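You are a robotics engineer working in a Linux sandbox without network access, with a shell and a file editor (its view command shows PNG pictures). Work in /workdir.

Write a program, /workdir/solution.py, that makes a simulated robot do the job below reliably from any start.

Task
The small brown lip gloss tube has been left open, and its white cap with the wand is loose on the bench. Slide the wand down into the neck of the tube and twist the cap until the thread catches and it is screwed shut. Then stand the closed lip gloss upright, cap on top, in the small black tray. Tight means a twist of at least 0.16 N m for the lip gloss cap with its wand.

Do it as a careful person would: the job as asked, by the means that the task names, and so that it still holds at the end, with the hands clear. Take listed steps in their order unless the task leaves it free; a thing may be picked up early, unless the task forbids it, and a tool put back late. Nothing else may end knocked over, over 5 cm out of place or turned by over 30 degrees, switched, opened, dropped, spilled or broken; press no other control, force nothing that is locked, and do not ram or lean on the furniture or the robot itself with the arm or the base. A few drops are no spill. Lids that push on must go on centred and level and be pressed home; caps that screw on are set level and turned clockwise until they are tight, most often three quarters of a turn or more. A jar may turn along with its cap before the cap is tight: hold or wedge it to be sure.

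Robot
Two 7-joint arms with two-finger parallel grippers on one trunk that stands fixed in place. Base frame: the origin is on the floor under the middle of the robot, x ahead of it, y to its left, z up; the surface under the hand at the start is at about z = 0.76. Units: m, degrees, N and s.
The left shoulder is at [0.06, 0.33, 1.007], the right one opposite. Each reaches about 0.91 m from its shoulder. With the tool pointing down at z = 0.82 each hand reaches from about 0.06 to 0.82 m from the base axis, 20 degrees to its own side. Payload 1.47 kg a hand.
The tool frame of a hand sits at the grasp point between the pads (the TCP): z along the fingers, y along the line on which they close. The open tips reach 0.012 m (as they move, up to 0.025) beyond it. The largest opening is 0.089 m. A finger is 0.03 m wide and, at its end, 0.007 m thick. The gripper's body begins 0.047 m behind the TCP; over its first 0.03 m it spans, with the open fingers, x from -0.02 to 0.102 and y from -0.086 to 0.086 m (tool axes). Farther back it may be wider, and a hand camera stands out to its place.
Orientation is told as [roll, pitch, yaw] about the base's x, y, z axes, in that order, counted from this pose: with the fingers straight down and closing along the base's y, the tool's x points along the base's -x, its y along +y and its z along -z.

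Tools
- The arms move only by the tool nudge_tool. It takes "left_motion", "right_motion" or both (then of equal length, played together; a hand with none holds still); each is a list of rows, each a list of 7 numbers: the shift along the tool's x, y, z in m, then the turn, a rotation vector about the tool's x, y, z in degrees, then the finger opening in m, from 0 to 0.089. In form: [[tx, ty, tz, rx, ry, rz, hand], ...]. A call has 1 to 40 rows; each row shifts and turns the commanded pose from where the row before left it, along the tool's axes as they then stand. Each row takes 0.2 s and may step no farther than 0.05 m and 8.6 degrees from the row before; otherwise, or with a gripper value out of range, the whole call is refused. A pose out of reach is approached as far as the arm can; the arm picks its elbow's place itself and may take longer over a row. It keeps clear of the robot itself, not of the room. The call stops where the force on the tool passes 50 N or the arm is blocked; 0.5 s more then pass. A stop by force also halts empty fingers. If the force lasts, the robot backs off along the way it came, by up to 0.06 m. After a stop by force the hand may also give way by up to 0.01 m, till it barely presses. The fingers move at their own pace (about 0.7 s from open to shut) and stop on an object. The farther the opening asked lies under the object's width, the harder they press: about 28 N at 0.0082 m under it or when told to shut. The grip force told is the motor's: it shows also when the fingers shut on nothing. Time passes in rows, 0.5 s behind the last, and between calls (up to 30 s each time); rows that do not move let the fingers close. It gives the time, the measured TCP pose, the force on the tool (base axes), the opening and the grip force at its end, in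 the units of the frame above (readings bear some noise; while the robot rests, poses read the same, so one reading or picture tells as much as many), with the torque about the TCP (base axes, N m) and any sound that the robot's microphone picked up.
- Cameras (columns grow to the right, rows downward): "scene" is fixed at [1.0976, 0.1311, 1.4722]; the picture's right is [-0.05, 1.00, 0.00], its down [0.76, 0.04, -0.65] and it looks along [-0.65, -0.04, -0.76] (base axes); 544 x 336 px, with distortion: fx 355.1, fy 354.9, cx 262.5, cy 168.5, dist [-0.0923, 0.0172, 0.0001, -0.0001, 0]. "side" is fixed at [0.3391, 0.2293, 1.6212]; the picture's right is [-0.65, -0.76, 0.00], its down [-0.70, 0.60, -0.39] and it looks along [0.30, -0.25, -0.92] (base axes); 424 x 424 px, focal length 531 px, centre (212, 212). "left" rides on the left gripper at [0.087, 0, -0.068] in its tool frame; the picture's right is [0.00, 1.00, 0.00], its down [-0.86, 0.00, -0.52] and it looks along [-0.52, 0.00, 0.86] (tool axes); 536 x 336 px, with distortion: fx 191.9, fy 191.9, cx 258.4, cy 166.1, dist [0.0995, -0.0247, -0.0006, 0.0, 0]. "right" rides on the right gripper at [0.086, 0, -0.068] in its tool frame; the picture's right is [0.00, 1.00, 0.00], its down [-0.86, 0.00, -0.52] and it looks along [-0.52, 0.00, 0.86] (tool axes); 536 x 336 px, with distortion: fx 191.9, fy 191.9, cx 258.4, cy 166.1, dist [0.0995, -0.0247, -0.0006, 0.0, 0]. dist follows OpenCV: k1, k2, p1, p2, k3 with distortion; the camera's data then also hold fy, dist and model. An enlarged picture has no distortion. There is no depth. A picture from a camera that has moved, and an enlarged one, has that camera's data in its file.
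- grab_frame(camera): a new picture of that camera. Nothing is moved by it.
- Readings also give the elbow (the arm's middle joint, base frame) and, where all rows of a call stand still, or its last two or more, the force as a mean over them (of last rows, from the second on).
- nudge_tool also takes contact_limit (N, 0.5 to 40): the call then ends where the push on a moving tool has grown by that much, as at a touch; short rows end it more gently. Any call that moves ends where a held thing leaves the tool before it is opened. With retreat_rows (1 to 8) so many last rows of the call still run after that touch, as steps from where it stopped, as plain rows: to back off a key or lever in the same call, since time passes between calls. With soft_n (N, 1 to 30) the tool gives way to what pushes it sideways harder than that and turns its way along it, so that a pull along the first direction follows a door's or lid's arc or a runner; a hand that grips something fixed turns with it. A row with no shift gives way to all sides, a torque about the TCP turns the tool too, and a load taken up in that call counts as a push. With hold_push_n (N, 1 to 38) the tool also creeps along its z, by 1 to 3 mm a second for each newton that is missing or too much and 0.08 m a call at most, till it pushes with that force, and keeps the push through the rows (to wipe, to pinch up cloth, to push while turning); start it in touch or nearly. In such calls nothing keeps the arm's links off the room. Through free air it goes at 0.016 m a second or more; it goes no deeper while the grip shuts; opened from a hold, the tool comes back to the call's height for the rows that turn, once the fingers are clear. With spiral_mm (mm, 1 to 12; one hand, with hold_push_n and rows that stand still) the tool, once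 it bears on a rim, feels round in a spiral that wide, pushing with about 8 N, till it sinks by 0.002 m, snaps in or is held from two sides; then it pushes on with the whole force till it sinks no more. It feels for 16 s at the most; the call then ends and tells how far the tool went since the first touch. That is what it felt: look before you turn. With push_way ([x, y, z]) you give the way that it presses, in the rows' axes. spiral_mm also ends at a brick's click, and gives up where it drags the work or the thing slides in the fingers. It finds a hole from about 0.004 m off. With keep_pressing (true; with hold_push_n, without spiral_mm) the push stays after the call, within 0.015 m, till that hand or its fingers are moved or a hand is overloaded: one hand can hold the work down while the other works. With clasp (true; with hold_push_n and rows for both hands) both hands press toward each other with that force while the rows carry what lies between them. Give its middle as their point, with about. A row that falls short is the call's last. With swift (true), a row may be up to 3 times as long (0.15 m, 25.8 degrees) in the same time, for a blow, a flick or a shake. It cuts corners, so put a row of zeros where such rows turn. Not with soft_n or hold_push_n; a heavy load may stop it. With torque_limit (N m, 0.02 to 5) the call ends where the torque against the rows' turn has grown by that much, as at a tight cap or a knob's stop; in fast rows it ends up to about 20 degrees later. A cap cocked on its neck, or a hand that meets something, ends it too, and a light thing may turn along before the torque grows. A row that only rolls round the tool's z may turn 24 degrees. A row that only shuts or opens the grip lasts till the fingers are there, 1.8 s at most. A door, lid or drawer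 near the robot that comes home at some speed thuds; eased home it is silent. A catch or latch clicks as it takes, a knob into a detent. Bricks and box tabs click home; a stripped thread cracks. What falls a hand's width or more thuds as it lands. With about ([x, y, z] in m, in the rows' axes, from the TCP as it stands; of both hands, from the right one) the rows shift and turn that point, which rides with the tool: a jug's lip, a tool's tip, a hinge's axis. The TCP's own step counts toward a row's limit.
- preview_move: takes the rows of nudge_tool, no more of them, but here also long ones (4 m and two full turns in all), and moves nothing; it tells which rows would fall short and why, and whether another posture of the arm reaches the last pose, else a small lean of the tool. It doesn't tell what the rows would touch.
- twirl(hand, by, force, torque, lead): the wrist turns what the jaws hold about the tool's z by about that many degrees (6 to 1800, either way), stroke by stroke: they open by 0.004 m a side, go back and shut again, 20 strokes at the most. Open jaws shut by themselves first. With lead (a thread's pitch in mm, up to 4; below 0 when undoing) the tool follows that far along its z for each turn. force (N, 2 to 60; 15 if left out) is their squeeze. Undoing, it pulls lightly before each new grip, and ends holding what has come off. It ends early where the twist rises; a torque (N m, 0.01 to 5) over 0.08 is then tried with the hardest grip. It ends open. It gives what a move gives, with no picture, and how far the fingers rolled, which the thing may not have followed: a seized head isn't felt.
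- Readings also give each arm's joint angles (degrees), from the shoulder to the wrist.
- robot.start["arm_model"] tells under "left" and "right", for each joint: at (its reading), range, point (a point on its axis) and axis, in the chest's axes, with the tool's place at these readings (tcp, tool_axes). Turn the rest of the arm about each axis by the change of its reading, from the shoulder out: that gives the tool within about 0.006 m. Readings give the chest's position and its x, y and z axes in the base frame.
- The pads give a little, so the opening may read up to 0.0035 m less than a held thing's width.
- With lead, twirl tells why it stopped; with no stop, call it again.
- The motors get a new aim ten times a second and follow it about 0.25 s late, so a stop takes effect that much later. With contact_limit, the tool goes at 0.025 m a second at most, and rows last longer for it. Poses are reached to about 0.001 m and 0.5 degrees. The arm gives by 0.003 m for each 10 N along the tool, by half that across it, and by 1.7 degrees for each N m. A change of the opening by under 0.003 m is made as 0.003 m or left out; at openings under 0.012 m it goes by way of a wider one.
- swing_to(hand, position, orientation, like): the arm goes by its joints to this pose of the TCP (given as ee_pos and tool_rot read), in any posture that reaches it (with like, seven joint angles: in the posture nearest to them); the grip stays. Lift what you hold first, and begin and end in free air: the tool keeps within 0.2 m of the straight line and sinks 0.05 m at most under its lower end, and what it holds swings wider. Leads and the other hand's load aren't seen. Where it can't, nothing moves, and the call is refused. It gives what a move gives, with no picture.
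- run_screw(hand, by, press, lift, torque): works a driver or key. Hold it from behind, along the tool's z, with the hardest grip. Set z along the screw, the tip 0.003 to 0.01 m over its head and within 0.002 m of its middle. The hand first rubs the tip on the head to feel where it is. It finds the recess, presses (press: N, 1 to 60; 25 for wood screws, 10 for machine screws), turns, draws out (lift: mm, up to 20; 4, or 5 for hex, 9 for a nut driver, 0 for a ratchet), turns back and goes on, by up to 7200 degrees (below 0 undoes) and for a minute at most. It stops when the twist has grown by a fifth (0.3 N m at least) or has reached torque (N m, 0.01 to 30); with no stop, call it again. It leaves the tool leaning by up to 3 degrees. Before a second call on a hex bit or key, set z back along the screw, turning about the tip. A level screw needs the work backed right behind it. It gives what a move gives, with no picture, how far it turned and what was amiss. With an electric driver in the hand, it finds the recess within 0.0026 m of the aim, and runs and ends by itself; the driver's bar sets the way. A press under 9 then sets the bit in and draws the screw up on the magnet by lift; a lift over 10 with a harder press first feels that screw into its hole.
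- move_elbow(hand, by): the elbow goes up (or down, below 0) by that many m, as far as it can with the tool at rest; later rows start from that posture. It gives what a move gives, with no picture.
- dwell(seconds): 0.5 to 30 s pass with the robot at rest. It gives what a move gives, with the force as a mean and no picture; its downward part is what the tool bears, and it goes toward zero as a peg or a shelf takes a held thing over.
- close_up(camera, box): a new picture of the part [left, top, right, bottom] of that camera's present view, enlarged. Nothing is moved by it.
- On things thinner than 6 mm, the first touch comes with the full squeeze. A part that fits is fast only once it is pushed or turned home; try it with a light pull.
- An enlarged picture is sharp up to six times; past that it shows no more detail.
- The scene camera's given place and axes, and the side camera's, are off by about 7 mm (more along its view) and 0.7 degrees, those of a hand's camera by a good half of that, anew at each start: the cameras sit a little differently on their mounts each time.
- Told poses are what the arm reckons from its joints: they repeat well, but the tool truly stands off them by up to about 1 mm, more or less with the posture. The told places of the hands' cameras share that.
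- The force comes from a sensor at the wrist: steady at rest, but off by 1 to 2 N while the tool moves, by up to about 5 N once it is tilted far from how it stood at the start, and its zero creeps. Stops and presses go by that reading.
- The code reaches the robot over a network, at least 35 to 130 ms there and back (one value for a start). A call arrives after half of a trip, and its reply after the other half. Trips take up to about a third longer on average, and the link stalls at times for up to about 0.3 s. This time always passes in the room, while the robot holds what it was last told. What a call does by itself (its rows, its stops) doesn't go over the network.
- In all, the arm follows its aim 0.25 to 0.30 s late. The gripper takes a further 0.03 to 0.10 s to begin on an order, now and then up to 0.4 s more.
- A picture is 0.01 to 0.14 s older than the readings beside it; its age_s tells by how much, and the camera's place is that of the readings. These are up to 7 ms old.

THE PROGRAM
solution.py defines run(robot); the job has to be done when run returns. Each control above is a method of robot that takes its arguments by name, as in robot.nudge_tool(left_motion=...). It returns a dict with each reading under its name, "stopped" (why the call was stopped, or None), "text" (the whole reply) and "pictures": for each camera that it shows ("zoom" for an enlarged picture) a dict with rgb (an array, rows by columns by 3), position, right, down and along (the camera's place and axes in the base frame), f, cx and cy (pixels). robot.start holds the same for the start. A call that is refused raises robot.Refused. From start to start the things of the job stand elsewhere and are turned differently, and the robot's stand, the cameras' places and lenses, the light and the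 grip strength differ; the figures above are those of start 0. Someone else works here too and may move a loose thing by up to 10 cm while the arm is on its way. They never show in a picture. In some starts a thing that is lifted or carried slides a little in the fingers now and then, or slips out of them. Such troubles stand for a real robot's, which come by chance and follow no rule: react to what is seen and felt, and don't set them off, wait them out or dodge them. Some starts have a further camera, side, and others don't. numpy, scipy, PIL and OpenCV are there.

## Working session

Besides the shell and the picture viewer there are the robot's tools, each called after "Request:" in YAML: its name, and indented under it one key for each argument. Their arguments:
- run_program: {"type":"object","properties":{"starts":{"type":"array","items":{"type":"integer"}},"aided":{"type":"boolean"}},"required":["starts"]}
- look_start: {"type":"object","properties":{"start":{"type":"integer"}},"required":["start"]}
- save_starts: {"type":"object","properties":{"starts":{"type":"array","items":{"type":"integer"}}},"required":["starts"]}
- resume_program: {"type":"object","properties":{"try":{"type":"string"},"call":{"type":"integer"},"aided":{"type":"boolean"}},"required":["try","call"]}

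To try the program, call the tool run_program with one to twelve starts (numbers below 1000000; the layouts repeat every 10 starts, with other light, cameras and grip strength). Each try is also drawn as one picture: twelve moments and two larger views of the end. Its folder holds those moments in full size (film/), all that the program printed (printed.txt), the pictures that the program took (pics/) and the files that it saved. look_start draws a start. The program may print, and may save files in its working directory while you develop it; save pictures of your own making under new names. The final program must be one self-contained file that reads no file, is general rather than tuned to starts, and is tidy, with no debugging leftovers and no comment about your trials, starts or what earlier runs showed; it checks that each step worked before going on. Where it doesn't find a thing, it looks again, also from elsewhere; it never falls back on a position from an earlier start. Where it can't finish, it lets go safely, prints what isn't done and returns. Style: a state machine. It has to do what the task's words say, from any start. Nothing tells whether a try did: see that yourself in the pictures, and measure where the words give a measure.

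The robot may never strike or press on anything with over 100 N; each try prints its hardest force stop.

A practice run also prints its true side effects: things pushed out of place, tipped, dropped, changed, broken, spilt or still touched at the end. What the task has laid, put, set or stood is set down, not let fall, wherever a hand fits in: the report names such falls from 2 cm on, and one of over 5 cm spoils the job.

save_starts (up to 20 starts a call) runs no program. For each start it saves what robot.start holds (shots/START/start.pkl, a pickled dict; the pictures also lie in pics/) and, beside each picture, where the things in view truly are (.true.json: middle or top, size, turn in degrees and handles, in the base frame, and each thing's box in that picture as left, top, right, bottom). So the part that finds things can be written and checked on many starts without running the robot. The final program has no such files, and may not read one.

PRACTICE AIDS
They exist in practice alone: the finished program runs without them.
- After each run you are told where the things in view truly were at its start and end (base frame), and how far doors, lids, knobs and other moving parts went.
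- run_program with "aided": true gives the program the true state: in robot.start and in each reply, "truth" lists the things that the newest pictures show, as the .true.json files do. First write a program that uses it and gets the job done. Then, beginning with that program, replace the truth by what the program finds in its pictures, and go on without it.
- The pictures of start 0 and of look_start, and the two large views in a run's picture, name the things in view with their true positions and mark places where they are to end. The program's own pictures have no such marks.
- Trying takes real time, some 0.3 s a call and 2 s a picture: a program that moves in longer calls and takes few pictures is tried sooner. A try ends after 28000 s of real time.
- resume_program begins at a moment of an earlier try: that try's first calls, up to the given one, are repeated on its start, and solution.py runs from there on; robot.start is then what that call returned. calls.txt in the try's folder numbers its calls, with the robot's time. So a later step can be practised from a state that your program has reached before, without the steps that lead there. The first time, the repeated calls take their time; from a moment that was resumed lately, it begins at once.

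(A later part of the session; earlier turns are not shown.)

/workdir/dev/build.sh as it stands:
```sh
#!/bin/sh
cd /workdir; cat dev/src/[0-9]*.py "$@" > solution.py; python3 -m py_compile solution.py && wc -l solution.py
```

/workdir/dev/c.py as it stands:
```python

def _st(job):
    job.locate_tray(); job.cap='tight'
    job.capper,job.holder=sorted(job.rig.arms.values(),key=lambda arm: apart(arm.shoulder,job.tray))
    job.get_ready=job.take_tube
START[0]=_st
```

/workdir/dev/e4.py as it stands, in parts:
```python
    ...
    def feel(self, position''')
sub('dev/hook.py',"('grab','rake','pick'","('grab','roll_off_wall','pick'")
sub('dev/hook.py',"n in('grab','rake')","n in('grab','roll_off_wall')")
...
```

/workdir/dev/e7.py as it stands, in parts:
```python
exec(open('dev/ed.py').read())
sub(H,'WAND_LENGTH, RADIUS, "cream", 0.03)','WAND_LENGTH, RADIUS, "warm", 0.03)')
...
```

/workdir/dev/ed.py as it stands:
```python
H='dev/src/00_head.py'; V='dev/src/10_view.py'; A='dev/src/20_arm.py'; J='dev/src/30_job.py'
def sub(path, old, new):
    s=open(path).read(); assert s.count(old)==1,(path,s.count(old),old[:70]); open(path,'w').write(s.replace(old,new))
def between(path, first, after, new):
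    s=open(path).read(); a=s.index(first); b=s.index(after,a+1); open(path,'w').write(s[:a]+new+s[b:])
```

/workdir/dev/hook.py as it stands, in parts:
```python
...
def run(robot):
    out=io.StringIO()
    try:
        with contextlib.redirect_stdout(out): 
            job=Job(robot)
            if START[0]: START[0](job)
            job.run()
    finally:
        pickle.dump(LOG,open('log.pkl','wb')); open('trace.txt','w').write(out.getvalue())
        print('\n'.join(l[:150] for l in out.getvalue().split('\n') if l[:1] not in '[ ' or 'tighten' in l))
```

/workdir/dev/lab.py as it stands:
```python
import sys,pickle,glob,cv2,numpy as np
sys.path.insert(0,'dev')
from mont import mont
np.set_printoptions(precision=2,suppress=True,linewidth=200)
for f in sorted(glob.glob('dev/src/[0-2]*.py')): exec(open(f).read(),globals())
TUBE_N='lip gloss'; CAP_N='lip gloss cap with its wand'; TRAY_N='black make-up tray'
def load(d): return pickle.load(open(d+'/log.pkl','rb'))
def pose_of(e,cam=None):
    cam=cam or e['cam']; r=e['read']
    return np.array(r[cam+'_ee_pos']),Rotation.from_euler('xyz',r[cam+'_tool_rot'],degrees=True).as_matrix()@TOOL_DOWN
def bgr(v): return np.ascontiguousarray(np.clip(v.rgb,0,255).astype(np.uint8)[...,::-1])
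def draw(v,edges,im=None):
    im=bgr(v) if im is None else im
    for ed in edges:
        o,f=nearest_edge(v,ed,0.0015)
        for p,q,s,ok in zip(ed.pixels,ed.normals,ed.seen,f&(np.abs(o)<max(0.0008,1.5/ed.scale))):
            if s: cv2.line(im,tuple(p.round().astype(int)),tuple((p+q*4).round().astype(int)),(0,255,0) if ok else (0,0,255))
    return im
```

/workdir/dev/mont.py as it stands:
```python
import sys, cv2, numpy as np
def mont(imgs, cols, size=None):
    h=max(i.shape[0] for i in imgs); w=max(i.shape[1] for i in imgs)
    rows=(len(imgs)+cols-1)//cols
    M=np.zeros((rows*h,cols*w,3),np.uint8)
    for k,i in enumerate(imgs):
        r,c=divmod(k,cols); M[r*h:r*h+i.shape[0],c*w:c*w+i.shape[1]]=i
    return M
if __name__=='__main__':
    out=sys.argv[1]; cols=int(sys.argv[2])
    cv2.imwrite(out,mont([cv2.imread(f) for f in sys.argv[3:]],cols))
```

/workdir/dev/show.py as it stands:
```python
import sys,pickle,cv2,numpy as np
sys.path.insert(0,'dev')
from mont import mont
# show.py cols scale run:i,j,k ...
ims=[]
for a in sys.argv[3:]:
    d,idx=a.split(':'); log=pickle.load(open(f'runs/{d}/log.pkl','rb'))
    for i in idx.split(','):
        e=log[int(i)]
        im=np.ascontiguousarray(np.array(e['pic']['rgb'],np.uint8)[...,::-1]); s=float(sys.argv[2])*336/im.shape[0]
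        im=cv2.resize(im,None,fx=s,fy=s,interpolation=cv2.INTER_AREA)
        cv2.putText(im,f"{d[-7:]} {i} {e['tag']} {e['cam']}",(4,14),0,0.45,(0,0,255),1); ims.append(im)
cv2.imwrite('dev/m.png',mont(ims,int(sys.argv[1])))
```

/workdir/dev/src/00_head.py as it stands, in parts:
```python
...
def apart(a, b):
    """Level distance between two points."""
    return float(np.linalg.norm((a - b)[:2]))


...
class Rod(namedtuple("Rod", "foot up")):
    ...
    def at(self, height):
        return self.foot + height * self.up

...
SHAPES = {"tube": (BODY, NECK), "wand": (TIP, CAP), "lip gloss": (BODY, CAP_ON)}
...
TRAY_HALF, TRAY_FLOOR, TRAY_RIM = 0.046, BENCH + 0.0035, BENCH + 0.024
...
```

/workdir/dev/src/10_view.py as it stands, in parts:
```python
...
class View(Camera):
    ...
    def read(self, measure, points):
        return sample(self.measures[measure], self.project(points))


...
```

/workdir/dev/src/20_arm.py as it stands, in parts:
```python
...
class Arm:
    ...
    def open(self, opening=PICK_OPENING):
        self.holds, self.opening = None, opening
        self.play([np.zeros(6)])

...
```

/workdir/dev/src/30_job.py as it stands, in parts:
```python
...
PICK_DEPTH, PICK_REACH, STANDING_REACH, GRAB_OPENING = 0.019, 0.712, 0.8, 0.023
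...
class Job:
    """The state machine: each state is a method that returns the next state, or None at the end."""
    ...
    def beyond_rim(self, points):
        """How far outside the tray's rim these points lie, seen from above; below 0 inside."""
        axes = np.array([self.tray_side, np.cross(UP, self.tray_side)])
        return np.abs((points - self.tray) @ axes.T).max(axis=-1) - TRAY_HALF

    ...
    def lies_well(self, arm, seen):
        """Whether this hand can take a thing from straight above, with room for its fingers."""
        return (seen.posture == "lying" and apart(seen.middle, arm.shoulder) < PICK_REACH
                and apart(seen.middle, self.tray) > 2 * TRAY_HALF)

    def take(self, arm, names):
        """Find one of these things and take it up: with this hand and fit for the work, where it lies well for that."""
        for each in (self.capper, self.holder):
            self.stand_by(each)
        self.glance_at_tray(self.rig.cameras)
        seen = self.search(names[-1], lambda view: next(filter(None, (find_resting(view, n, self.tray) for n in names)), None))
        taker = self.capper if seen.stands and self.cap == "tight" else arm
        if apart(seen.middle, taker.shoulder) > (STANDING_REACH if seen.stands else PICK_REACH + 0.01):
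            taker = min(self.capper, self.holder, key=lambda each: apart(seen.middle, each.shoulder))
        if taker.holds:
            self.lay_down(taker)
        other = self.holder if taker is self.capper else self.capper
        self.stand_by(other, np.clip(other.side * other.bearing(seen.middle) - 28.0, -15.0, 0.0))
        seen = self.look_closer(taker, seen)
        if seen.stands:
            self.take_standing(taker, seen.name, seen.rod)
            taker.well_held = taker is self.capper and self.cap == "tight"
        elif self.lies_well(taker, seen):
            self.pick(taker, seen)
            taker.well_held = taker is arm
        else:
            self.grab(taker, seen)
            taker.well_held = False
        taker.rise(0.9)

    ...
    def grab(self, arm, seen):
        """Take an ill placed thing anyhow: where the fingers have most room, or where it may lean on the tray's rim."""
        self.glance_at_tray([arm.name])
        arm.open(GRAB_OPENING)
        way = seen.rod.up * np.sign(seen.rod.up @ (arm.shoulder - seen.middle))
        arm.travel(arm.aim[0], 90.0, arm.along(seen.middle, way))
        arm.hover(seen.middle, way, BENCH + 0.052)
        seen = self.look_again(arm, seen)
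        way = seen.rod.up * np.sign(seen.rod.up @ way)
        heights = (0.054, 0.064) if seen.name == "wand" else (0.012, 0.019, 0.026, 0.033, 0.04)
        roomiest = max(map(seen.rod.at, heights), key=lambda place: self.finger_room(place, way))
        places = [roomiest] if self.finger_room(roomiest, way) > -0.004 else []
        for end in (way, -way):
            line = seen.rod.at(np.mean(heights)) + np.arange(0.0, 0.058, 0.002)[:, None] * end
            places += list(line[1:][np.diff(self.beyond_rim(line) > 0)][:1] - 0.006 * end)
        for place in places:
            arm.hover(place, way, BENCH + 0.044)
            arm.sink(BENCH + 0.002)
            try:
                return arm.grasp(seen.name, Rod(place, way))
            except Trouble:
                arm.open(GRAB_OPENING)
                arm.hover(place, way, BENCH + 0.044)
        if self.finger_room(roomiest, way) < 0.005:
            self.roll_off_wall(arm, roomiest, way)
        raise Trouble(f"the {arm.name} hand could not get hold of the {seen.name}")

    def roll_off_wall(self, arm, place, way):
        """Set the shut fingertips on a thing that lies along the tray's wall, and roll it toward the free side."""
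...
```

Request:
resume_program:
  try: "032_start3"
  call: 869
  aided: true

```text
start 3: the program crashed; ended at 874 s after 2 calls; force stops 0; side effects: makeup tray was pushed out of place; picture: runs/033_start3/film.png
truly, at the start (base frame, m): lip gloss middle [0.49, 0.02, 0.767], turned -90.0 degrees; black make-up tray top [0.597, -0.216, 0.763], turned -71.0 degrees; make-up tray middle [0.597, -0.216, 0.772], turned -71.0 degrees; lip gloss cap with its wand middle [0.509, -0.1, 0.767], turned -90.0 degrees; eye pencil middle [0.819, -0.118, 0.835], turned -89.0 degrees; lipstick cap middle [0.838, 0.006, 0.806], turned 174.0 degrees; lipstick cap middle [0.837, -0.019, 0.816], turned 172.0 degrees; slim lipstick cap middle [0.836, -0.043, 0.828], turned 170.0 degrees; lipstick cap middle [0.862, 0.003, 0.808], turned 169.0 degrees; blusher brush middle [0.864, -0.121, 0.833], turned -89.0 degrees; lipstick cap middle [0.863, -0.023, 0.814], turned 176.0 degrees; liner brush middle [0.895, -0.134, 0.847], turned -89.0 degrees; blue lip balm cap middle [0.893, -0.001, 0.804], turned 172.0 degrees; mini mascara cap with its wand middle [0.887, -0.026, 0.796], turned 172.0 degrees
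truly, at the end (base frame, m): lip gloss middle [0.509, -0.243, 0.771], turned -161.0 degrees; black make-up tray top [0.545, -0.238, 0.763], turned -71.0 degrees; lip gloss cap with its wand middle [0.513, -0.255, 0.771], turned 19.0 degrees; make-up tray middle [0.545, -0.238, 0.772], turned -71.0 degrees; lipstick cap middle [0.838, 0.006, 0.806], turned 174.0 degrees; lipstick cap middle [0.837, -0.019, 0.816], turned 172.0 degrees; lipstick cap middle [0.862, 0.003, 0.808], turned 169.0 degrees; eye pencil middle [0.819, -0.118, 0.835], turned -89.0 degrees; lipstick cap middle [0.863, -0.023, 0.814], turned 176.0 degrees; blue lip balm cap middle [0.893, -0.001, 0.804], turned 172.0 degrees; mini mascara cap with its wand middle [0.887, -0.026, 0.796], turned 172.0 degrees; concealer stick cap middle [0.922, -0.025, 0.835], turned 172.0 degrees; concealer stick middle [0.922, -0.025, 0.804], turned 172.0 degrees; rubber mallet middle [0.78, -0.535, 0.789], turned 2.0 degrees

Traceback (most recent call last):
  File "solution.py", line 1295, in run
    if START[0]: START[0](job)
                 ~~~~~~~~^^^^^
  File "solution.py", line 1302, in _st
    job.locate_tray(); job.cap='tight'
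    ~~~~~~~~~~~~~~~^^
  File "solution.py", line 1239, in g
    r=f(self,*a,**k); print('   ',name,fmt(self,r)); return r
  File "solution.py", line 974, in locate_tray
    seen = self.search("tray", find_tray)
  File "solution.py", line 956, in search
    found = confirmed(arm.name)
  File "solution.py", line 945, in confirmed
    seen = next(filter(None, map(finder, self.rig.scan(camera))), None)
  File "solution.py", line 649, in scan
    size = np.tile(self.camera(name).size, 2)
                   ~~~~~~~~~~~^^^^^^
  File "solution.py", line 630, in camera
    camera = Camera(self.robot.start["pictures"][name])
                    ~~~~~~~~~~~~~~~~~~~~~~~~~~~~^^^^^^
KeyError: 'left'
```

```bash
cd /workdir; wc -l dev/src/* dev/hook.py; ls dev/src; python3 - <<'E'
exec(open('dev/ed.py').read())
sub('dev/hook.py',"            job=Job(robot)\n","""            if 'left' not in robot.start.get('pictures',{}):
                robot.start['pictures']={}
                for c in ('left','right','scene','side'):
                    try: robot.start['pictures'].update(robot.grab_frame(camera=c)['pictures'])
                    except robot.Refused: pass
            job=Job(robot)
""")
E
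```

```text
  141 dev/src/00_head.py
  288 dev/src/10_view.py
  225 dev/src/20_arm.py
  542 dev/src/30_job.py
  103 dev/hook.py
 1299 total
00_head.py
10_view.py
20_arm.py
30_job.py
```

```bash
cd /workdir; dev/build.sh dev/hook.py dev/c.py
```

```text
1310 solution.py
```

Request:
resume_program:
  try: "032_start3"
  call: 869
  aided: true

```text
start 3: the program ran to its end; ended at 1182 s after 322 calls; force stops 0; side effects: makeup tray was pushed out of place; picture: runs/034_start3/film.png
truly, at the start (base frame, m): lip gloss middle [0.49, 0.02, 0.767], turned -90.0 degrees; black make-up tray top [0.597, -0.216, 0.763], turned -71.0 degrees; make-up tray middle [0.597, -0.216, 0.772], turned -71.0 degrees; lip gloss cap with its wand middle [0.509, -0.1, 0.767], turned -90.0 degrees; eye pencil middle [0.819, -0.118, 0.835], turned -89.0 degrees; lipstick cap middle [0.838, 0.006, 0.806], turned 174.0 degrees; lipstick cap middle [0.837, -0.019, 0.816], turned 172.0 degrees; slim lipstick cap middle [0.836, -0.043, 0.828], turned 170.0 degrees; lipstick cap middle [0.862, 0.003, 0.808], turned 169.0 degrees; blusher brush middle [0.864, -0.121, 0.833], turned -89.0 degrees; lipstick cap middle [0.863, -0.023, 0.814], turned 176.0 degrees; liner brush middle [0.895, -0.134, 0.847], turned -89.0 degrees; blue lip balm cap middle [0.893, -0.001, 0.804], turned 172.0 degrees; mini mascara cap with its wand middle [0.887, -0.026, 0.796], turned 172.0 degrees
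truly, at the end (base frame, m): lip gloss middle [0.533, -0.247, 0.794], turned 119.0 degrees; black make-up tray top [0.533, -0.245, 0.763], turned -69.0 degrees; lip gloss cap with its wand middle [0.533, -0.247, 0.807], turned -37.0 degrees; make-up tray middle [0.533, -0.245, 0.772], turned -69.0 degrees; eye pencil middle [0.819, -0.118, 0.835], turned -89.0 degrees
take_tube: the left hand could not get hold of the lip gloss
take_tube: the left hand could not get hold of the lip gloss
take_tube: the left hand could not get hold of the lip gloss
take_tube: the lip gloss slipped out of the left hand
put_by: the lip gloss slipped out of the left hand
The lip gloss is screwed shut and stands in the tray.
```

```bash
cd /workdir; cut -c1-190 runs/034_start3/trace.txt | grep -v "^   fit" | head -50
```

```text
    locate_tray (array([ 545.35, -242.8 ,  763.5 ]), 22)
[871s pic22] take_tube l[3, 0, -3, 107, 0, 58, 0] r[0, 0, 0, 108, 0, 57, 0]
    look_closer ('lip gloss', 'leaning', array([ 505.84, -243.31,  775.8 ]))
    > grab l {'tube': ([0.509, -0.243, 0.771], 90), 'cap': ([0.513, -0.255, 0.771], 90), 'tray': ([0.545, -0.238, 0.763], -71.0)}
    sink 0.762 tips [ 497.9 -217.9  786.6] [108.  93.  -1.]
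    > roll_off_wall l {'tube': ([0.509, -0.243, 0.771], 90), 'cap': ([0.513, -0.255, 0.771], 90), 'tray': ([0.545, -0.237, 0.763], -71.0)}
    sink 0.78 tips [ 510.8 -226.2  779.1] [107.  94.  -2.]
    sink 0.7668 tips [ 498.1 -231.   779.8] [107.  94.  -2.]
take_tube: the left hand could not get hold of the lip gloss
[912s pic40] take_stock l[47, 54, 8, 48, -6, 78, 160] r[-7, 0, -8, 108, 0, 57, 0]
[923s pic40] take_tube l[1, 0, -1, 108, 0, 57, 0] r[0, 0, 0, 108, 0, 57, 0]
    look_closer ('lip gloss', 'leaning', array([ 502.18, -245.2 ,  775.8 ]))
    > grab l {'tube': ([0.506, -0.245, 0.771], 90), 'cap': ([0.511, -0.257, 0.771], 90), 'tray': ([0.532, -0.242, 0.763], -68.0)}
    sink 0.762 tips [ 485.5 -201.7  786.4] [111.  90.  -0.]
    sink 0.762 tips [ 515.4 -277.8  791. ] [111. 105.  -4.]
    > roll_off_wall l {'tube': ([0.506, -0.246, 0.771], 90), 'cap': ([0.511, -0.257, 0.771], 90), 'tray': ([0.533, -0.242, 0.763], -68.0)}
    sink 0.78 tips [ 507.7 -231.7  779.9] [111.  97.  -2.]
    sink 0.7668 tips [ 494.9 -237.2  780.1] [111.  97.  -2.]
take_tube: the left hand could not get hold of the lip gloss
[970s pic59] take_stock l[47, 54, 8, 47, -6, 79, 164] r[-7, 0, -8, 108, 0, 57, 0]
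[980s pic59] take_tube l[-1, 0, 1, 108, 0, 57, 0] r[0, 0, 0, 108, 0, 57, -1]
    look_closer ('lip gloss', 'lying', array([ 506.55, -244.  ,  770.3 ]))
    > grab l {'tube': ([0.511, -0.245, 0.771], 90), 'cap': ([0.515, -0.257, 0.771], 90), 'tray': ([0.534, -0.243, 0.763], -68.0)}
    sink 0.762 tips [ 492.9 -209.3  786.3] [112.  90.   0.]
    sink 0.762 tips [ 523.1 -285.8  785.6] [112. 107.  -5.]
    > roll_off_wall l {'tube': ([0.51, -0.246, 0.771], 90), 'cap': ([0.514, -0.257, 0.771], 90), 'tray': ([0.532, -0.244, 0.763], -69.0)}
    sink 0.78 tips [ 512.7 -233.6  780.4] [111.  97.  -2.]
    sink 0.7668 tips [ 499.7 -237.7  779.5] [111.  96.  -2.]
take_tube: the left hand could not get hold of the lip gloss
[1028s pic78] take_stock l[48, 54, 6, 47, -5, 79, 164] r[-7, 0, -8, 108, 0, 57, 0]
[1038s pic78] take_tube l[0, 0, 0, 108, 0, 57, 0] r[0, 0, 0, 108, 0, 57, 0]
    look_closer ('lip gloss', 'lying', array([ 513.29, -240.97,  770.3 ]))
    > grab l {'tube': ([0.518, -0.242, 0.771], 90), 'cap': ([0.522, -0.254, 0.771], 90), 'tray': ([0.533, -0.244, 0.763], -69.0)}
    sink 0.762 tips [ 511.2 -234.5  768.5] [110.  97.  -2.]
take_tube: the lip gloss slipped out of the left hand
[1066s pic97] take_stock l[47, 55, 10, 46, -8, 80, 165] r[-8, 1, -8, 107, 0, 58, 0]
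[1076s pic97] take_tube l[1, 0, 0, 108, 0, 57, 0] r[0, 0, 0, 108, 0, 57, 0]
    look_closer ('lip gloss', 'lying', array([ 488.67, -168.94,  766.8 ]))
    > grab l {'tube': ([0.488, -0.158, 0.767], 90), 'cap': ([0.483, -0.146, 0.767], 90), 'tray': ([0.533, -0.245, 0.763], -69.0)}
    sink 0.762 tips [ 479.8 -149.7  761.6] [114.  90.  -0.]
[1099s pic106] put_by l[42, 37, 9, 77, -6, 67, 167] r[-4, 0, -4, 108, 0, 57, 0]
    > lay_down l 
put_by: the lip gloss slipped out of the left hand
[1110s pic109] take_stock l[13, 34, 26, 102, -19, 48, 47] r[0, 0, 0, 108, 0, 57, 0]
[1122s pic109] take_tube l[-14, 0, 14, 108, 0, 57, 1] r[0, 0, 0, 108, 0, 57, 0]
    look_closer ('lip gloss', 'lying', array([504.12,   2.92, 766.8 ]))
    > pick l 
[1140s pic119] size_up l[11, 22, 29, 103, -12, 58, 43] r[0, 0, 0, 108, 0, 57, 0]
[1155s pic123] take_over l[34, 47, -20, 123, -33, -88, 18] r[17, 26, -8, 149, -40, -88, 6]
    > take_standing r 
```

```bash
cd /workdir; cat > dev/e8.py <<'E'
exec(open('dev/ed.py').read())
sub(J,'''            self.roll_off_wall(arm, roomiest, way)''','''            self.roll_off_wall(arm, min(map(seen.rod.at, heights), key=lambda place: apart(place, self.tray)), way)''')
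sub(J,'''        return (seen.posture == "lying" and apart(seen.middle, arm.shoulder) < PICK_REACH
                and apart(seen.middle, self.tray) > 2 * TRAY_HALF)''','''        gap = self.beyond_rim(seen.rod.at(np.linspace(0.0, SHAPES[seen.name][-1].high, 8)[:, None])).min()
        return seen.posture == "lying" and apart(seen.middle, arm.shoulder) < PICK_REACH and gap > 0.03''')
sub(J,'''        taker = self.capper if seen.stands and self.cap == "tight" else arm
        if apart(seen.middle, taker.shoulder) > (STANDING_REACH if seen.stands else PICK_REACH + 0.01):
            taker = min(self.capper, self.holder, key=lambda each: apart(seen.middle, each.shoulder))
        if taker.holds:
''','''        taker = self.choose_taker(arm, seen)
        if taker.holds:
''')
sub(J,'''    def take(self, arm, names):''','''    def choose_taker(self, arm, seen):
        """The hand that a thing is meant for, unless the nearer one has to fetch it or is free to."""
        nearer = min(self.capper, self.holder, key=lambda each: apart(seen.middle, each.shoulder))
        if seen.stands and self.cap == "tight" and apart(seen.middle, self.capper.shoulder) < STANDING_REACH:
            return self.capper
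        if apart(seen.middle, arm.shoulder) > (STANDING_REACH if seen.stands else PICK_REACH + 0.01):
            return nearer
        return arm if nearer.holds or self.lies_well(arm, seen) else nearer

    def take(self, arm, names):''')
E
python3 dev/e8.py; dev/build.sh dev/hook.py dev/c.py
```

```text
1317 solution.py
```

Request:
resume_program:
  try: "032_start3"
  call: 869
  aided: true

```text
start 3: the program ran to its end; ended at 1177 s after 333 calls; force stops 0; side effects: none; picture: runs/035_start3/film.png
truly, at the start (base frame, m): lip gloss middle [0.49, 0.02, 0.767], turned -90.0 degrees; black make-up tray top [0.597, -0.216, 0.763], turned -71.0 degrees; make-up tray middle [0.597, -0.216, 0.772], turned -71.0 degrees; lip gloss cap with its wand middle [0.509, -0.1, 0.767], turned -90.0 degrees; eye pencil middle [0.819, -0.118, 0.835], turned -89.0 degrees; lipstick cap middle [0.838, 0.006, 0.806], turned 174.0 degrees; lipstick cap middle [0.837, -0.019, 0.816], turned 172.0 degrees; slim lipstick cap middle [0.836, -0.043, 0.828], turned 170.0 degrees; lipstick cap middle [0.862, 0.003, 0.808], turned 169.0 degrees; blusher brush middle [0.864, -0.121, 0.833], turned -89.0 degrees; lipstick cap middle [0.863, -0.023, 0.814], turned 176.0 degrees; liner brush middle [0.895, -0.134, 0.847], turned -89.0 degrees; blue lip balm cap middle [0.893, -0.001, 0.804], turned 172.0 degrees; mini mascara cap with its wand middle [0.887, -0.026, 0.796], turned 172.0 degrees
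truly, at the end (base frame, m): lip gloss middle [0.566, -0.223, 0.771], turned 19.0 degrees; black make-up tray top [0.593, -0.22, 0.763], turned -71.0 degrees; lip gloss cap with its wand middle [0.57, -0.234, 0.771], turned -161.0 degrees; make-up tray middle [0.593, -0.22, 0.772], turned -71.0 degrees; side hook middle [0.824, 0.475, 0.815], turned 108.0 degrees; eye pencil middle [0.819, -0.118, 0.835], turned -89.0 degrees; plastic tube middle [0.915, 0.486, 0.813], turned 106.0 degrees; rubber mallet middle [0.78, -0.535, 0.789], turned 2.0 degrees; plastic tube middle [0.894, 0.535, 0.813], turned -75.0 degrees; plastic tube middle [0.906, 0.506, 0.802], turned 107.0 degrees; plastic tube middle [0.897, 0.529, 0.802], turned 106.0 degrees; plastic tube middle [0.904, 0.518, 0.802], turned -76.0 degrees; plastic tube middle [0.895, 0.541, 0.802], turned -75.0 degrees; shelf tray middle [0.929, 0.495, 0.811], turned 16.0 degrees
take_tube: the right hand could not get hold of the lip gloss
take_tube: the right hand could not get hold of the lip gloss
take_tube: the right hand could not get hold of the lip gloss
take_tube: the right hand could not get hold of the lip gloss
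take_tube: the right hand could not get hold of the lip gloss
take_tube: the right hand could not get hold of the lip gloss
Not done: the lip gloss is not seen to stand in the tray.
```

Request:
resume_program:
  try: "032_start3"
  call: 629
  aided: true

```text
start 3: the program ran to its end; ended at 1129 s after 430 calls; force stops 0; side effects: none; picture: runs/036_start3/film.png
truly, at the start (base frame, m): lip gloss middle [0.49, 0.02, 0.767], turned -90.0 degrees; black make-up tray top [0.597, -0.216, 0.763], turned -71.0 degrees; make-up tray middle [0.597, -0.216, 0.772], turned -71.0 degrees; lip gloss cap with its wand middle [0.509, -0.1, 0.767], turned -90.0 degrees; eye pencil middle [0.819, -0.118, 0.835], turned -89.0 degrees; lipstick cap middle [0.838, 0.006, 0.806], turned 174.0 degrees; lipstick cap middle [0.837, -0.019, 0.816], turned 172.0 degrees; slim lipstick cap middle [0.836, -0.043, 0.828], turned 170.0 degrees; lipstick cap middle [0.862, 0.003, 0.808], turned 169.0 degrees; blusher brush middle [0.864, -0.121, 0.833], turned -89.0 degrees; lipstick cap middle [0.863, -0.023, 0.814], turned 176.0 degrees; liner brush middle [0.895, -0.134, 0.847], turned -89.0 degrees; blue lip balm cap middle [0.893, -0.001, 0.804], turned 172.0 degrees; mini mascara cap with its wand middle [0.887, -0.026, 0.796], turned 172.0 degrees
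truly, at the end (base frame, m): lip gloss middle [0.578, -0.228, 0.794], turned 29.0 degrees; black make-up tray top [0.577, -0.228, 0.763], turned -73.0 degrees; lip gloss cap with its wand middle [0.578, -0.228, 0.807], turned -127.0 degrees; make-up tray middle [0.577, -0.228, 0.772], turned -73.0 degrees; eye pencil middle [0.819, -0.118, 0.835], turned -89.0 degrees
take_tube: the lip gloss slipped out of the right hand
set_down: the lip gloss slipped out of the right hand
size_up: the lip gloss slipped out of the left hand
size_up: the tube is not to be made out in the hand
size_up: the tube is not to be made out in the hand
size_up: the tube is not to be made out in the hand
size_up: the tube is not to be made out in the hand
set_down: the lip gloss slipped out of the right hand
The lip gloss is screwed shut and stands in the tray.
```

Request:
resume_program:
  try: "032_start3"
  call: 541
  aided: true

```text
start 3: the program ran to its end; ended at 765 s after 229 calls; force stops 0; side effects: none; picture: runs/037_start3/film.png
truly, at the start (base frame, m): lip gloss middle [0.49, 0.02, 0.767], turned -90.0 degrees; black make-up tray top [0.597, -0.216, 0.763], turned -71.0 degrees; make-up tray middle [0.597, -0.216, 0.772], turned -71.0 degrees; lip gloss cap with its wand middle [0.509, -0.1, 0.767], turned -90.0 degrees; eye pencil middle [0.819, -0.118, 0.835], turned -89.0 degrees; lipstick cap middle [0.838, 0.006, 0.806], turned 174.0 degrees; lipstick cap middle [0.837, -0.019, 0.816], turned 172.0 degrees; slim lipstick cap middle [0.836, -0.043, 0.828], turned 170.0 degrees; lipstick cap middle [0.862, 0.003, 0.808], turned 169.0 degrees; blusher brush middle [0.864, -0.121, 0.833], turned -89.0 degrees; lipstick cap middle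 [0.863, -0.023, 0.814], turned 176.0 degrees; liner brush middle [0.895, -0.134, 0.847], turned -89.0 degrees; blue lip balm cap middle [0.893, -0.001, 0.804], turned 172.0 degrees; mini mascara cap with its wand middle [0.887, -0.026, 0.796], turned 172.0 degrees
truly, at the end (base frame, m): lip gloss middle [0.595, -0.214, 0.794], turned -122.0 degrees; black make-up tray top [0.596, -0.218, 0.763], turned -72.0 degrees; lip gloss cap with its wand middle [0.595, -0.214, 0.807], turned 82.0 degrees; make-up tray middle [0.596, -0.218, 0.772], turned -72.0 degrees; eye pencil middle [0.819, -0.118, 0.835], turned -89.0 degrees
take_tube: the lip gloss slipped out of the right hand
put_by: the lip gloss slipped out of the right hand
set_down: the lip gloss slipped out of the right hand
The lip gloss is screwed shut and stands in the tray.
```

```bash
cd /workdir; for r in 035 036 037; do cut -c1-190 runs/${r}_start3/trace.txt | grep -E "CHAOS|>|sink|look_closer|take_tube:" | head -14; echo; done
```

```text
    look_closer ('lip gloss', 'leaning', array([ 504.56, -246.39,  775.8 ]))
    > grab r {'tube': ([0.509, -0.243, 0.771], 90), 'cap': ([0.513, -0.255, 0.771], 90), 'tray': ([0.545, -0.238, 0.763], -71.0)}
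    sink 0.762 tips [ 496.4 -219.8  786.6] [109.  90.  -0.]
    > roll_off_wall r {'tube': ([0.509, -0.243, 0.771], 90), 'cap': ([0.513, -0.255, 0.771], 90), 'tray': ([0.546, -0.238, 0.763], -71.0)}
    sink 0.78 tips [ 518.7 -256.7  779.5] [109.  90.  -0.]
    sink 0.7668 tips [ 505.6 -260.6  779.1] [109.  90.  -0.]
take_tube: the right hand could not get hold of the lip gloss
    look_closer ('lip gloss', 'lying', array([ 501.33, -227.46,  770.3 ]))
    > grab r {'tube': ([0.503, -0.245, 0.771], 90), 'cap': ([0.507, -0.257, 0.771], 90), 'tray': ([0.536, -0.24, 0.763], -71.0)}
    sink 0.762 tips [ 483.6 -206.6  786.4] [109.  90.  -0.]
    sink 0.762 tips [ 510.6 -282.7  786.7] [109.  90.  -0.]
    > roll_off_wall r {'tube': ([0.503, -0.245, 0.771], 90), 'cap': ([0.507, -0.257, 0.771], 90), 'tray': ([0.537, -0.24, 0.763], -71.0)}
    sink 0.78 tips [ 507.4 -242.6  779.7] [109.  90.  -0.]
    sink 0.7668 tips [ 494.4 -247.3  778.9] [109.  90.  -0.]

    look_closer ('lip gloss', 'lying', array([ 547.64, -214.63,  770.3 ]))
    > grab r {'tube': ([0.547, -0.232, 0.778], 75), 'cap': ([0.551, -0.244, 0.781], 75), 'tray': ([0.583, -0.225, 0.763], -71.0)}
    sink 0.762 tips [ 530.8 -195.2  786.6] [108.  90.  -0.]
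    sink 0.762 tips [ 555.4 -274.5  786.4] [108.  90.   0.]
take_tube: the lip gloss slipped out of the right hand
    look_closer ('lip gloss', 'lying', array([ 621.79, -333.45,  766.8 ]))
    > grab r {'tube': ([0.63, -0.319, 0.767], 90), 'cap': ([0.633, -0.306, 0.767], 90), 'tray': ([0.577, -0.228, 0.763], -73.0)}
    sink 0.762 tips [ 631.4 -331.8  762.7] [259.  90.   0.]
    > lay_down r 
    look_closer ('lip gloss', 'lying', array([528.44,   4.6 , 766.8 ]))
    > pick l 
    > take_standing r 
    look_closer ('lip gloss', 'lying', array([538.99, -17.1 , 766.8 ]))
    > pick l 

    look_closer ('lip gloss', 'leaning', array([ 577.89, -232.36,  775.8 ]))
    > grab r {'tube': ([0.58, -0.226, 0.779], 74), 'cap': ([0.587, -0.236, 0.783], 74), 'tray': ([0.597, -0.216, 0.763], -71.0)}
    sink 0.762 tips [ 588.3 -247.   786.6] [124.  90.  -0.]
take_tube: the lip gloss slipped out of the right hand
    look_closer ('lip gloss', 'lying', array([ 595.75, -355.77,  766.8 ]))
    > pick r 
    > lay_down r 
    look_closer ('lip gloss', 'lying', array([529.49,   0.58, 766.8 ]))
    > pick l 
    > take_standing r 
    look_closer ('lip gloss', 'lying', array([527.71,  -9.17, 766.8 ]))
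    > pick l 
    > take_standing r 
```

```bash
cd /workdir; cut -c1-150 runs/035_start3/trace.txt | grep -E ">|sink" | tail -22; echo; cut -c1-170 runs/036_start3/trace.txt | sed -n '1,9p;30,90p' | cut -c1-130;  sed -n 1,7p runs/037_start3/trace.txt | cut -c1-130; sed -n 20,40p runs/037_start3/calls.txt | awk '{printf "%s %s; ",$2,$4}'
```

```text
    sink 0.762 tips [ 512.5 -282.3  786.6] [109.  90.   0.]
    > roll_off_wall r {'tube': ([0.504, -0.245, 0.771], 90), 'cap': ([0.508, -0.257, 0.771], 90), 'tray': ([0.531, -0.243, 0.763], -71.0)}
    sink 0.78 tips [ 508.  -242.5  779.6] [110.  90.  -0.]
    sink 0.7668 tips [ 494.5 -247.1  777.8] [110.  90.  -0.]
    > grab r {'tube': ([0.519, -0.239, 0.771], 90), 'cap': ([0.523, -0.251, 0.771], 90), 'tray': ([0.545, -0.237, 0.763], -71.0)}
    sink 0.762 tips [ 501.3 -203.5  786.7] [109.  90.  -0.]
    sink 0.762 tips [ 528.2 -281.2  786.4] [110.  90.  -0.]
    > roll_off_wall r {'tube': ([0.519, -0.239, 0.771], 90), 'cap': ([0.523, -0.251, 0.771], 90), 'tray': ([0.546, -0.237, 0.763], -71.0)}
    sink 0.78 tips [ 523.  -237.2  779.5] [110.  90.  -0.]
    sink 0.7668 tips [ 510.1 -241.9  777.8] [110.  90.  -0.]
    > grab r {'tube': ([0.535, -0.234, 0.771], 90), 'cap': ([0.539, -0.245, 0.771], 90), 'tray': ([0.562, -0.231, 0.763], -71.0)}
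    sink 0.762 tips [ 528.9 -226.6  786.7] [109.  90.  -0.]
    sink 0.762 tips [ 522.3 -211.6  786.7] [109.  90.  -0.]
    > roll_off_wall r {'tube': ([0.535, -0.233, 0.771], 90), 'cap': ([0.539, -0.245, 0.771], 90), 'tray': ([0.562, -0.231, 0.763], -71.0)}
    sink 0.78 tips [ 543.4 -243.3  779.4] [109.  90.  -0.]
    sink 0.7668 tips [ 530.2 -248.2  777.9] [109.  90.  -0.]
    > grab r {'tube': ([0.551, -0.227, 0.771], 90), 'cap': ([0.555, -0.239, 0.771], 90), 'tray': ([0.577, -0.225, 0.763], -71.0)}
    sink 0.762 tips [ 542.2 -220.9  786.4] [109.  90.   0.]
    sink 0.762 tips [ 537.1 -205.2  786.4] [110.  90.  -0.]
    > roll_off_wall r {'tube': ([0.551, -0.227, 0.771], 90), 'cap': ([0.555, -0.239, 0.771], 90), 'tray': ([0.578, -0.225, 0.763], -71.0)}
    sink 0.78 tips [ 561.5 -243.9  780.3] [109.  90.  -0.]
    sink 0.7668 tips [ 548.2 -248.1  777.8] [109.  90.  -0.]

    locate_tray (array([ 574.38, -222.63,  763.5 ]), 22)
[649s pic22] take_tube l[37, 0, -38, 108, 0, 57, 0] r[6, 0, -6, 108, 0, 57, 0]
    look_closer ('lip gloss', 'lying', array([ 547.64, -214.63,  770.3 ]))
    > grab r {'tube': ([0.547, -0.232, 0.778], 75), 'cap': ([0.551, -0.244, 0.781], 75), 'tray': ([0.583, -0.225, 0.763], -71.0)}
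    sink 0.762 tips [ 530.8 -195.2  786.6] [108.  90.  -0.]
    sink 0.762 tips [ 555.4 -274.5  786.4] [108.  90.   0.]
take_tube: the lip gloss slipped out of the right hand
[686s pic39] take_stock l[38, 0, -37, 108, 0, 57, 0] r[2, 9, 5, 117, -1, 53, -100]
[694s pic39] take_tube l[37, 0, -38, 108, 0, 57, 0] r[2, 0, -2, 108, 0, 57, 0]
    > pick l 
[834s pic88] size_up l[37, 26, -2, 92, 1, 61, -112] r[44, 1, -45, 107, 1, 58, 0]
size_up: the lip gloss slipped out of the left hand
[839s pic88] take_stock l[53, 11, -21, 126, 10, 17, -7] r[44, 1, -44, 107, 1, 58, 0]
[850s pic88] take_tube l[36, 0, -36, 108, 0, 57, 0] r[44, 0, -44, 108, 0, 57, 0]
    look_closer ('lip gloss', 'lying', array([500.79, -33.87, 766.8 ]))
    > pick l 
[868s pic96] size_up l[52, 24, -15, 97, 7, 60, 49] r[44, 0, -44, 108, 0, 57, 0]
   fit sight_tube d [-0.28 -0.24  4.9 ] lean 0.2 [0.   0.   0.06]
   fit sight_tube d [ 0.63  0.43 11.95] lean 0.2 [0.   0.32]
   fit sight_tube d [ 6.21 -5.23  3.42] lean 10.1 [0.   0.39]
size_up: the tube is not to be made out in the hand
[882s pic98] take_stock l[8, 43, 9, 127, -41, -78, 2] r[-18, 28, 28, 151, -43, -79, -7]
[891s pic98] size_up l[8, 43, 9, 127, -41, -78, 2] r[55, 0, -55, 108, 0, 57, 0]
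   fit sight_tube d [-0.2  -0.18  4.86] lean 0.2 [0. 0. 0.]
   fit sight_tube d [ 2.3   1.74 12.7 ] lean 0.2 [0.   0.43]
   fit sight_tube d [ 5.34 -4.53  2.71] lean 8.3 [0.   0.29]
size_up: the tube is not to be made out in the hand
[898s pic100] take_stock l[8, 43, 9, 127, -41, -78, 2] r[-11, 27, 21, 150, -42, -81, -4]
[906s pic100] put_by l[8, 43, 9, 127, -41, -78, 2] r[47, 0, -47, 108, 0, 57, 0]
    > lay_down l 
[922s pic103] take_tube l[35, 0, -35, 108, 0, 57, 0] r[47, 0, -47, 108, 0, 57, 0]
    look_closer ('lip gloss', 'lying', array([560.1 ,  50.53, 766.8 ]))
    > pick l 
[940s pic111] size_up l[48, 24, -23, 98, 11, 59, 22] r[47, 0, -47, 108, 0, 57, 0]
   fit sight_tube d [-0.69 -0.52 -0.46] lean 0.4 [0.45 0.   0.31]
   fit sight_tube d [-0.68 -0.51  0.64] lean 0.4 [0.5  0.32]
   fit sight_tube d [-10.74   8.85   7.55] lean 12.9 [0.39 0.36]
size_up: the tube is not to be made out in the hand
[954s pic113] take_stock l[-12, 48, 31, 129, -44, -70, -11] r[-15, 28, 25, 151, -43, -80, -6]
[963s pic113] size_up l[-12, 48, 31, 129, -44, -70, -11] r[52, 0, -52, 108, 0, 57, 1]
   fit sight_tube d [-0.79 -0.6  -0.23] lean 0.4 [0.41 0.   0.31]
   fit sight_tube d [-0.77 -0.57  0.85] lean 0.4 [0.44 0.25]
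   fit sight_tube d [-10.61   8.86   8.96] lean 13.6 [0.5  0.39]
size_up: the tube is not to be made out in the hand
[969s pic115] take_stock l[-12, 48, 31, 129, -44, -70, -11] r[-16, 28, 27, 151, -42, -79, -6]
[978s pic115] put_by l[-12, 48, 31, 129, -44, -70, -11] r[50, 0, -51, 108, 0, 57, 0]
    > lay_down l 
[1002s pic118] take_tube l[28, 0, -28, 108, 0, 57, 0] r[50, 0, -50, 108, 0, 57, 0]
    look_closer ('lip gloss', 'lying', array([511.65,   0.75, 766.8 ]))
    > pick l 
[1019s pic126] size_up l[47, 21, -12, 101, 5, 58, 33] r[50, 0, -50, 108, 0, 57, 0]
   fit sight_tube d [ -0.23  -0.18 -15.35] lean 0.1 [0.73 0.17 0.25]
   fit sight_tube d [-0.43 -0.33  0.57] lean 0.0 [1. 1.]
   fit sight_tube d [-3.25  2.73 -5.29] lean 0.4 [1.   0.82]
[1032s pic128] take_over l[9, 43, 9, 127, -41, -78, 2] r[-18, 28, 28, 151, -42, -79, -7]
    > take_standing r 
[1043s pic128] set_down l[4, 39, 5, 138, -47, -85, 0] r[57, 4, -22, 130, 11, 1, -9]
    locate_tray (array([ 576.03, -226.18,  763.5 ]), 129)
set_down: the lip gloss slipped out of the right hand
[1049s pic129] take_stock l[1, 29, -1, 128, -76, -72, 23] r[10, 16, 21, 141, 19, -23, -18]
[1067s pic129] take_tube l[15, 0, -15, 107, 0, 58, 0] r[59, 0, -60, 108, 0, 57, 0]
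    look_closer ('lip gloss', 'lying', array([560.2 , -57.05, 766.8 ]))
    > pick l 
[1086s pic137] size_up l[31, 36, 9, 78, -6, 66, -99] r[59, 0, -60, 108, 0, 57, 0]
   fit sight_tube d [  0.1    0.09 -15.98] lean 0.1 [0.68 0.22 0.25]
   fit sight_tube d [ 0.04  0.03 -1.  ] lean 0.1 [1.   0.93]
   fit sight_tube d [-2.01  1.7  -5.08] lean 2.7 [1.   0.93]
   fit sight_tube d [  0.01   0.03 -14.16] lean 0.1 [0.45 0.17 0.31]
   fit sight_tube d [-0.32 -0.25 -0.59] lean 0.1 [1.   0.82]
   fit sight_tube d [-0.17  0.16 -5.75] lean 0.1 [1.   0.89]
    locate_tray (array([ 589.61, -213.32,  763.5 ]), 22)
[560s pic22] take_tube l[38, 0, -38, 108, 0, 57, 0] r[11, 0, -12, 108, 0, 57, 0]
    look_closer ('lip gloss', 'leaning', array([ 577.89, -232.36,  775.8 ]))
    > grab r {'tube': ([0.58, -0.226, 0.779], 74), 'cap': ([0.587, -0.236, 0.783], 74), 'tray': ([0.597, -0.216, 0.763], -71.0)}
    sink 0.762 tips [ 588.3 -247.   786.6] [124.  90.  -0.]
take_tube: the lip gloss slipped out of the right hand
[585s pic40] take_stock l[38, 0, -38, 108, 0, 57, 0] r[9, 16, 0, 108, 0, 56, -115]
12.8 close_up; 13.0 close_up; 13.1 close_up; 13.3 close_up; 13.4 close_up; 13.5 close_up; 13.7 close_up; 14.6 nudge_tool; 15.4 nudge_tool; 15.5 close_up; 15.8 close_up; 17.0 nudge_tool; 17.8 nudge_tool; 23.8 nudge_tool; 23.9 close_up; 25.8 nudge_tool; 25.8 close_up; 25.9 close_up; 27.0 nudge_tool; 29.2 nudge_tool; 29.3 close_up; 
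```

```bash
cd /workdir; python3 dev/show.py 3 1.0 036_start3:92,93,94,95,96,97,107,108,109,110,111,112; cat > dev/q.py <<'E'
exec(open('dev/lab.py').read())
log=load('runs/036_start3')
for i in list(range(88,98))+list(range(103,113)):
    e=log[i]; T=e['truth']; print(i,e['tag'],e['cam'],T[TUBE_N]['centre'],T[CAP_N]['centre'],np.round(e['read']['left_ee_pos'],3),np.round(e['read']['left_tool_rot']),e['shift']['left']*1000)
E
python3 dev/q.py
```

```text
88 take_tube:take left [0.513, -0.031, 0.767] [0.525, -0.028, 0.767] [0.6  0.33 1.05] [   0.   15. -180.] [-2.31  2.75  6.33]
89 take_tube:take right [0.513, -0.031, 0.767] [0.525, -0.028, 0.767] [0.6  0.33 1.05] [   0.   15. -180.] [-2.31  2.75  6.33]
90 take_tube:search left [0.513, -0.031, 0.767] [0.525, -0.028, 0.767] [0.6  0.33 1.05] [   0.   15. -180.] [-2.31  2.75  6.33]
91 take_tube:search right [0.513, -0.031, 0.767] [0.525, -0.028, 0.767] [0.6  0.33 1.05] [   0.   15. -180.] [-2.31  2.75  6.33]
92 take_tube:look_closer left [0.513, -0.031, 0.767] [0.525, -0.028, 0.767] [ 0.5  -0.03  0.95] [  -0.   -0. -164.] [-2.31  2.75  6.33]
93 take_tube:calibrate left [0.513, -0.031, 0.767] [0.525, -0.028, 0.767] [ 0.5  -0.03  0.83] [   0.   -0. -166.] [-2.31  2.75  6.33]
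94 take_tube:pick left [0.513, -0.031, 0.767] [0.525, -0.028, 0.767] [ 0.5  -0.03  0.83] [   0.   -0. -166.] [-0.29  3.25  5.71]
95 take_tube:pick left [0.513, -0.031, 0.767] [0.525, -0.028, 0.767] [ 0.5  -0.03  0.79] [   0.   -0. -165.] [-0.29  3.25  5.71]
96 size_up:sight_tube left [0.587, -0.026, 0.916] [0.582, -0.018, 0.925] [0.56 0.01 0.94] [ -9.  90. 116.] [-0.29  3.25  5.71]
97 size_up:sight_tube right [0.588, -0.026, 0.916] [0.582, -0.018, 0.925] [0.56 0.01 0.94] [ -9.  90. 116.] [-0.29  3.25  5.71]
103 take_tube:take left [0.571, 0.051, 0.767] [0.584, 0.051, 0.767] [0.6  0.33 1.05] [ -0.  15. 180.] [-0.29  3.25  5.71]
104 take_tube:take right [0.571, 0.051, 0.767] [0.584, 0.051, 0.767] [0.6  0.33 1.05] [ -0.  15. 180.] [-0.29  3.25  5.71]
105 take_tube:search left [0.571, 0.051, 0.767] [0.584, 0.051, 0.767] [0.6  0.33 1.05] [ -0.  15. 180.] [-0.29  3.25  5.71]
106 take_tube:search right [0.571, 0.051, 0.767] [0.584, 0.051, 0.767] [0.6  0.33 1.05] [ -0.  15. 180.] [-0.29  3.25  5.71]
107 take_tube:look_closer left [0.571, 0.051, 0.767] [0.584, 0.051, 0.767] [0.56 0.05 0.95] [  -0.    0. -180.] [-0.29  3.25  5.71]
108 take_tube:calibrate left [0.571, 0.051, 0.767] [0.584, 0.051, 0.767] [0.56 0.05 0.83] [ -0.   0. 180.] [-0.29  3.25  5.71]
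109 take_tube:pick left [0.571, 0.051, 0.767] [0.584, 0.051, 0.767] [0.56 0.05 0.83] [ -0.   0. 180.] [-0.42  2.36  6.31]
110 take_tube:pick left [0.571, 0.051, 0.767] [0.584, 0.051, 0.767] [0.56 0.05 0.79] [  0.   0. 180.] [-0.42  2.36  6.31]
111 size_up:sight_tube left [0.563, 0.009, 0.932] [0.563, 0.01, 0.945] [0.56 0.01 0.94] [160.  90. -75.] [-0.42  2.36  6.31]
112 size_up:sight_tube right [0.563, 0.01, 0.932] [0.563, 0.01, 0.945] [0.56 0.01 0.94] [160.  90. -75.] [-0.42  2.36  6.31]
```

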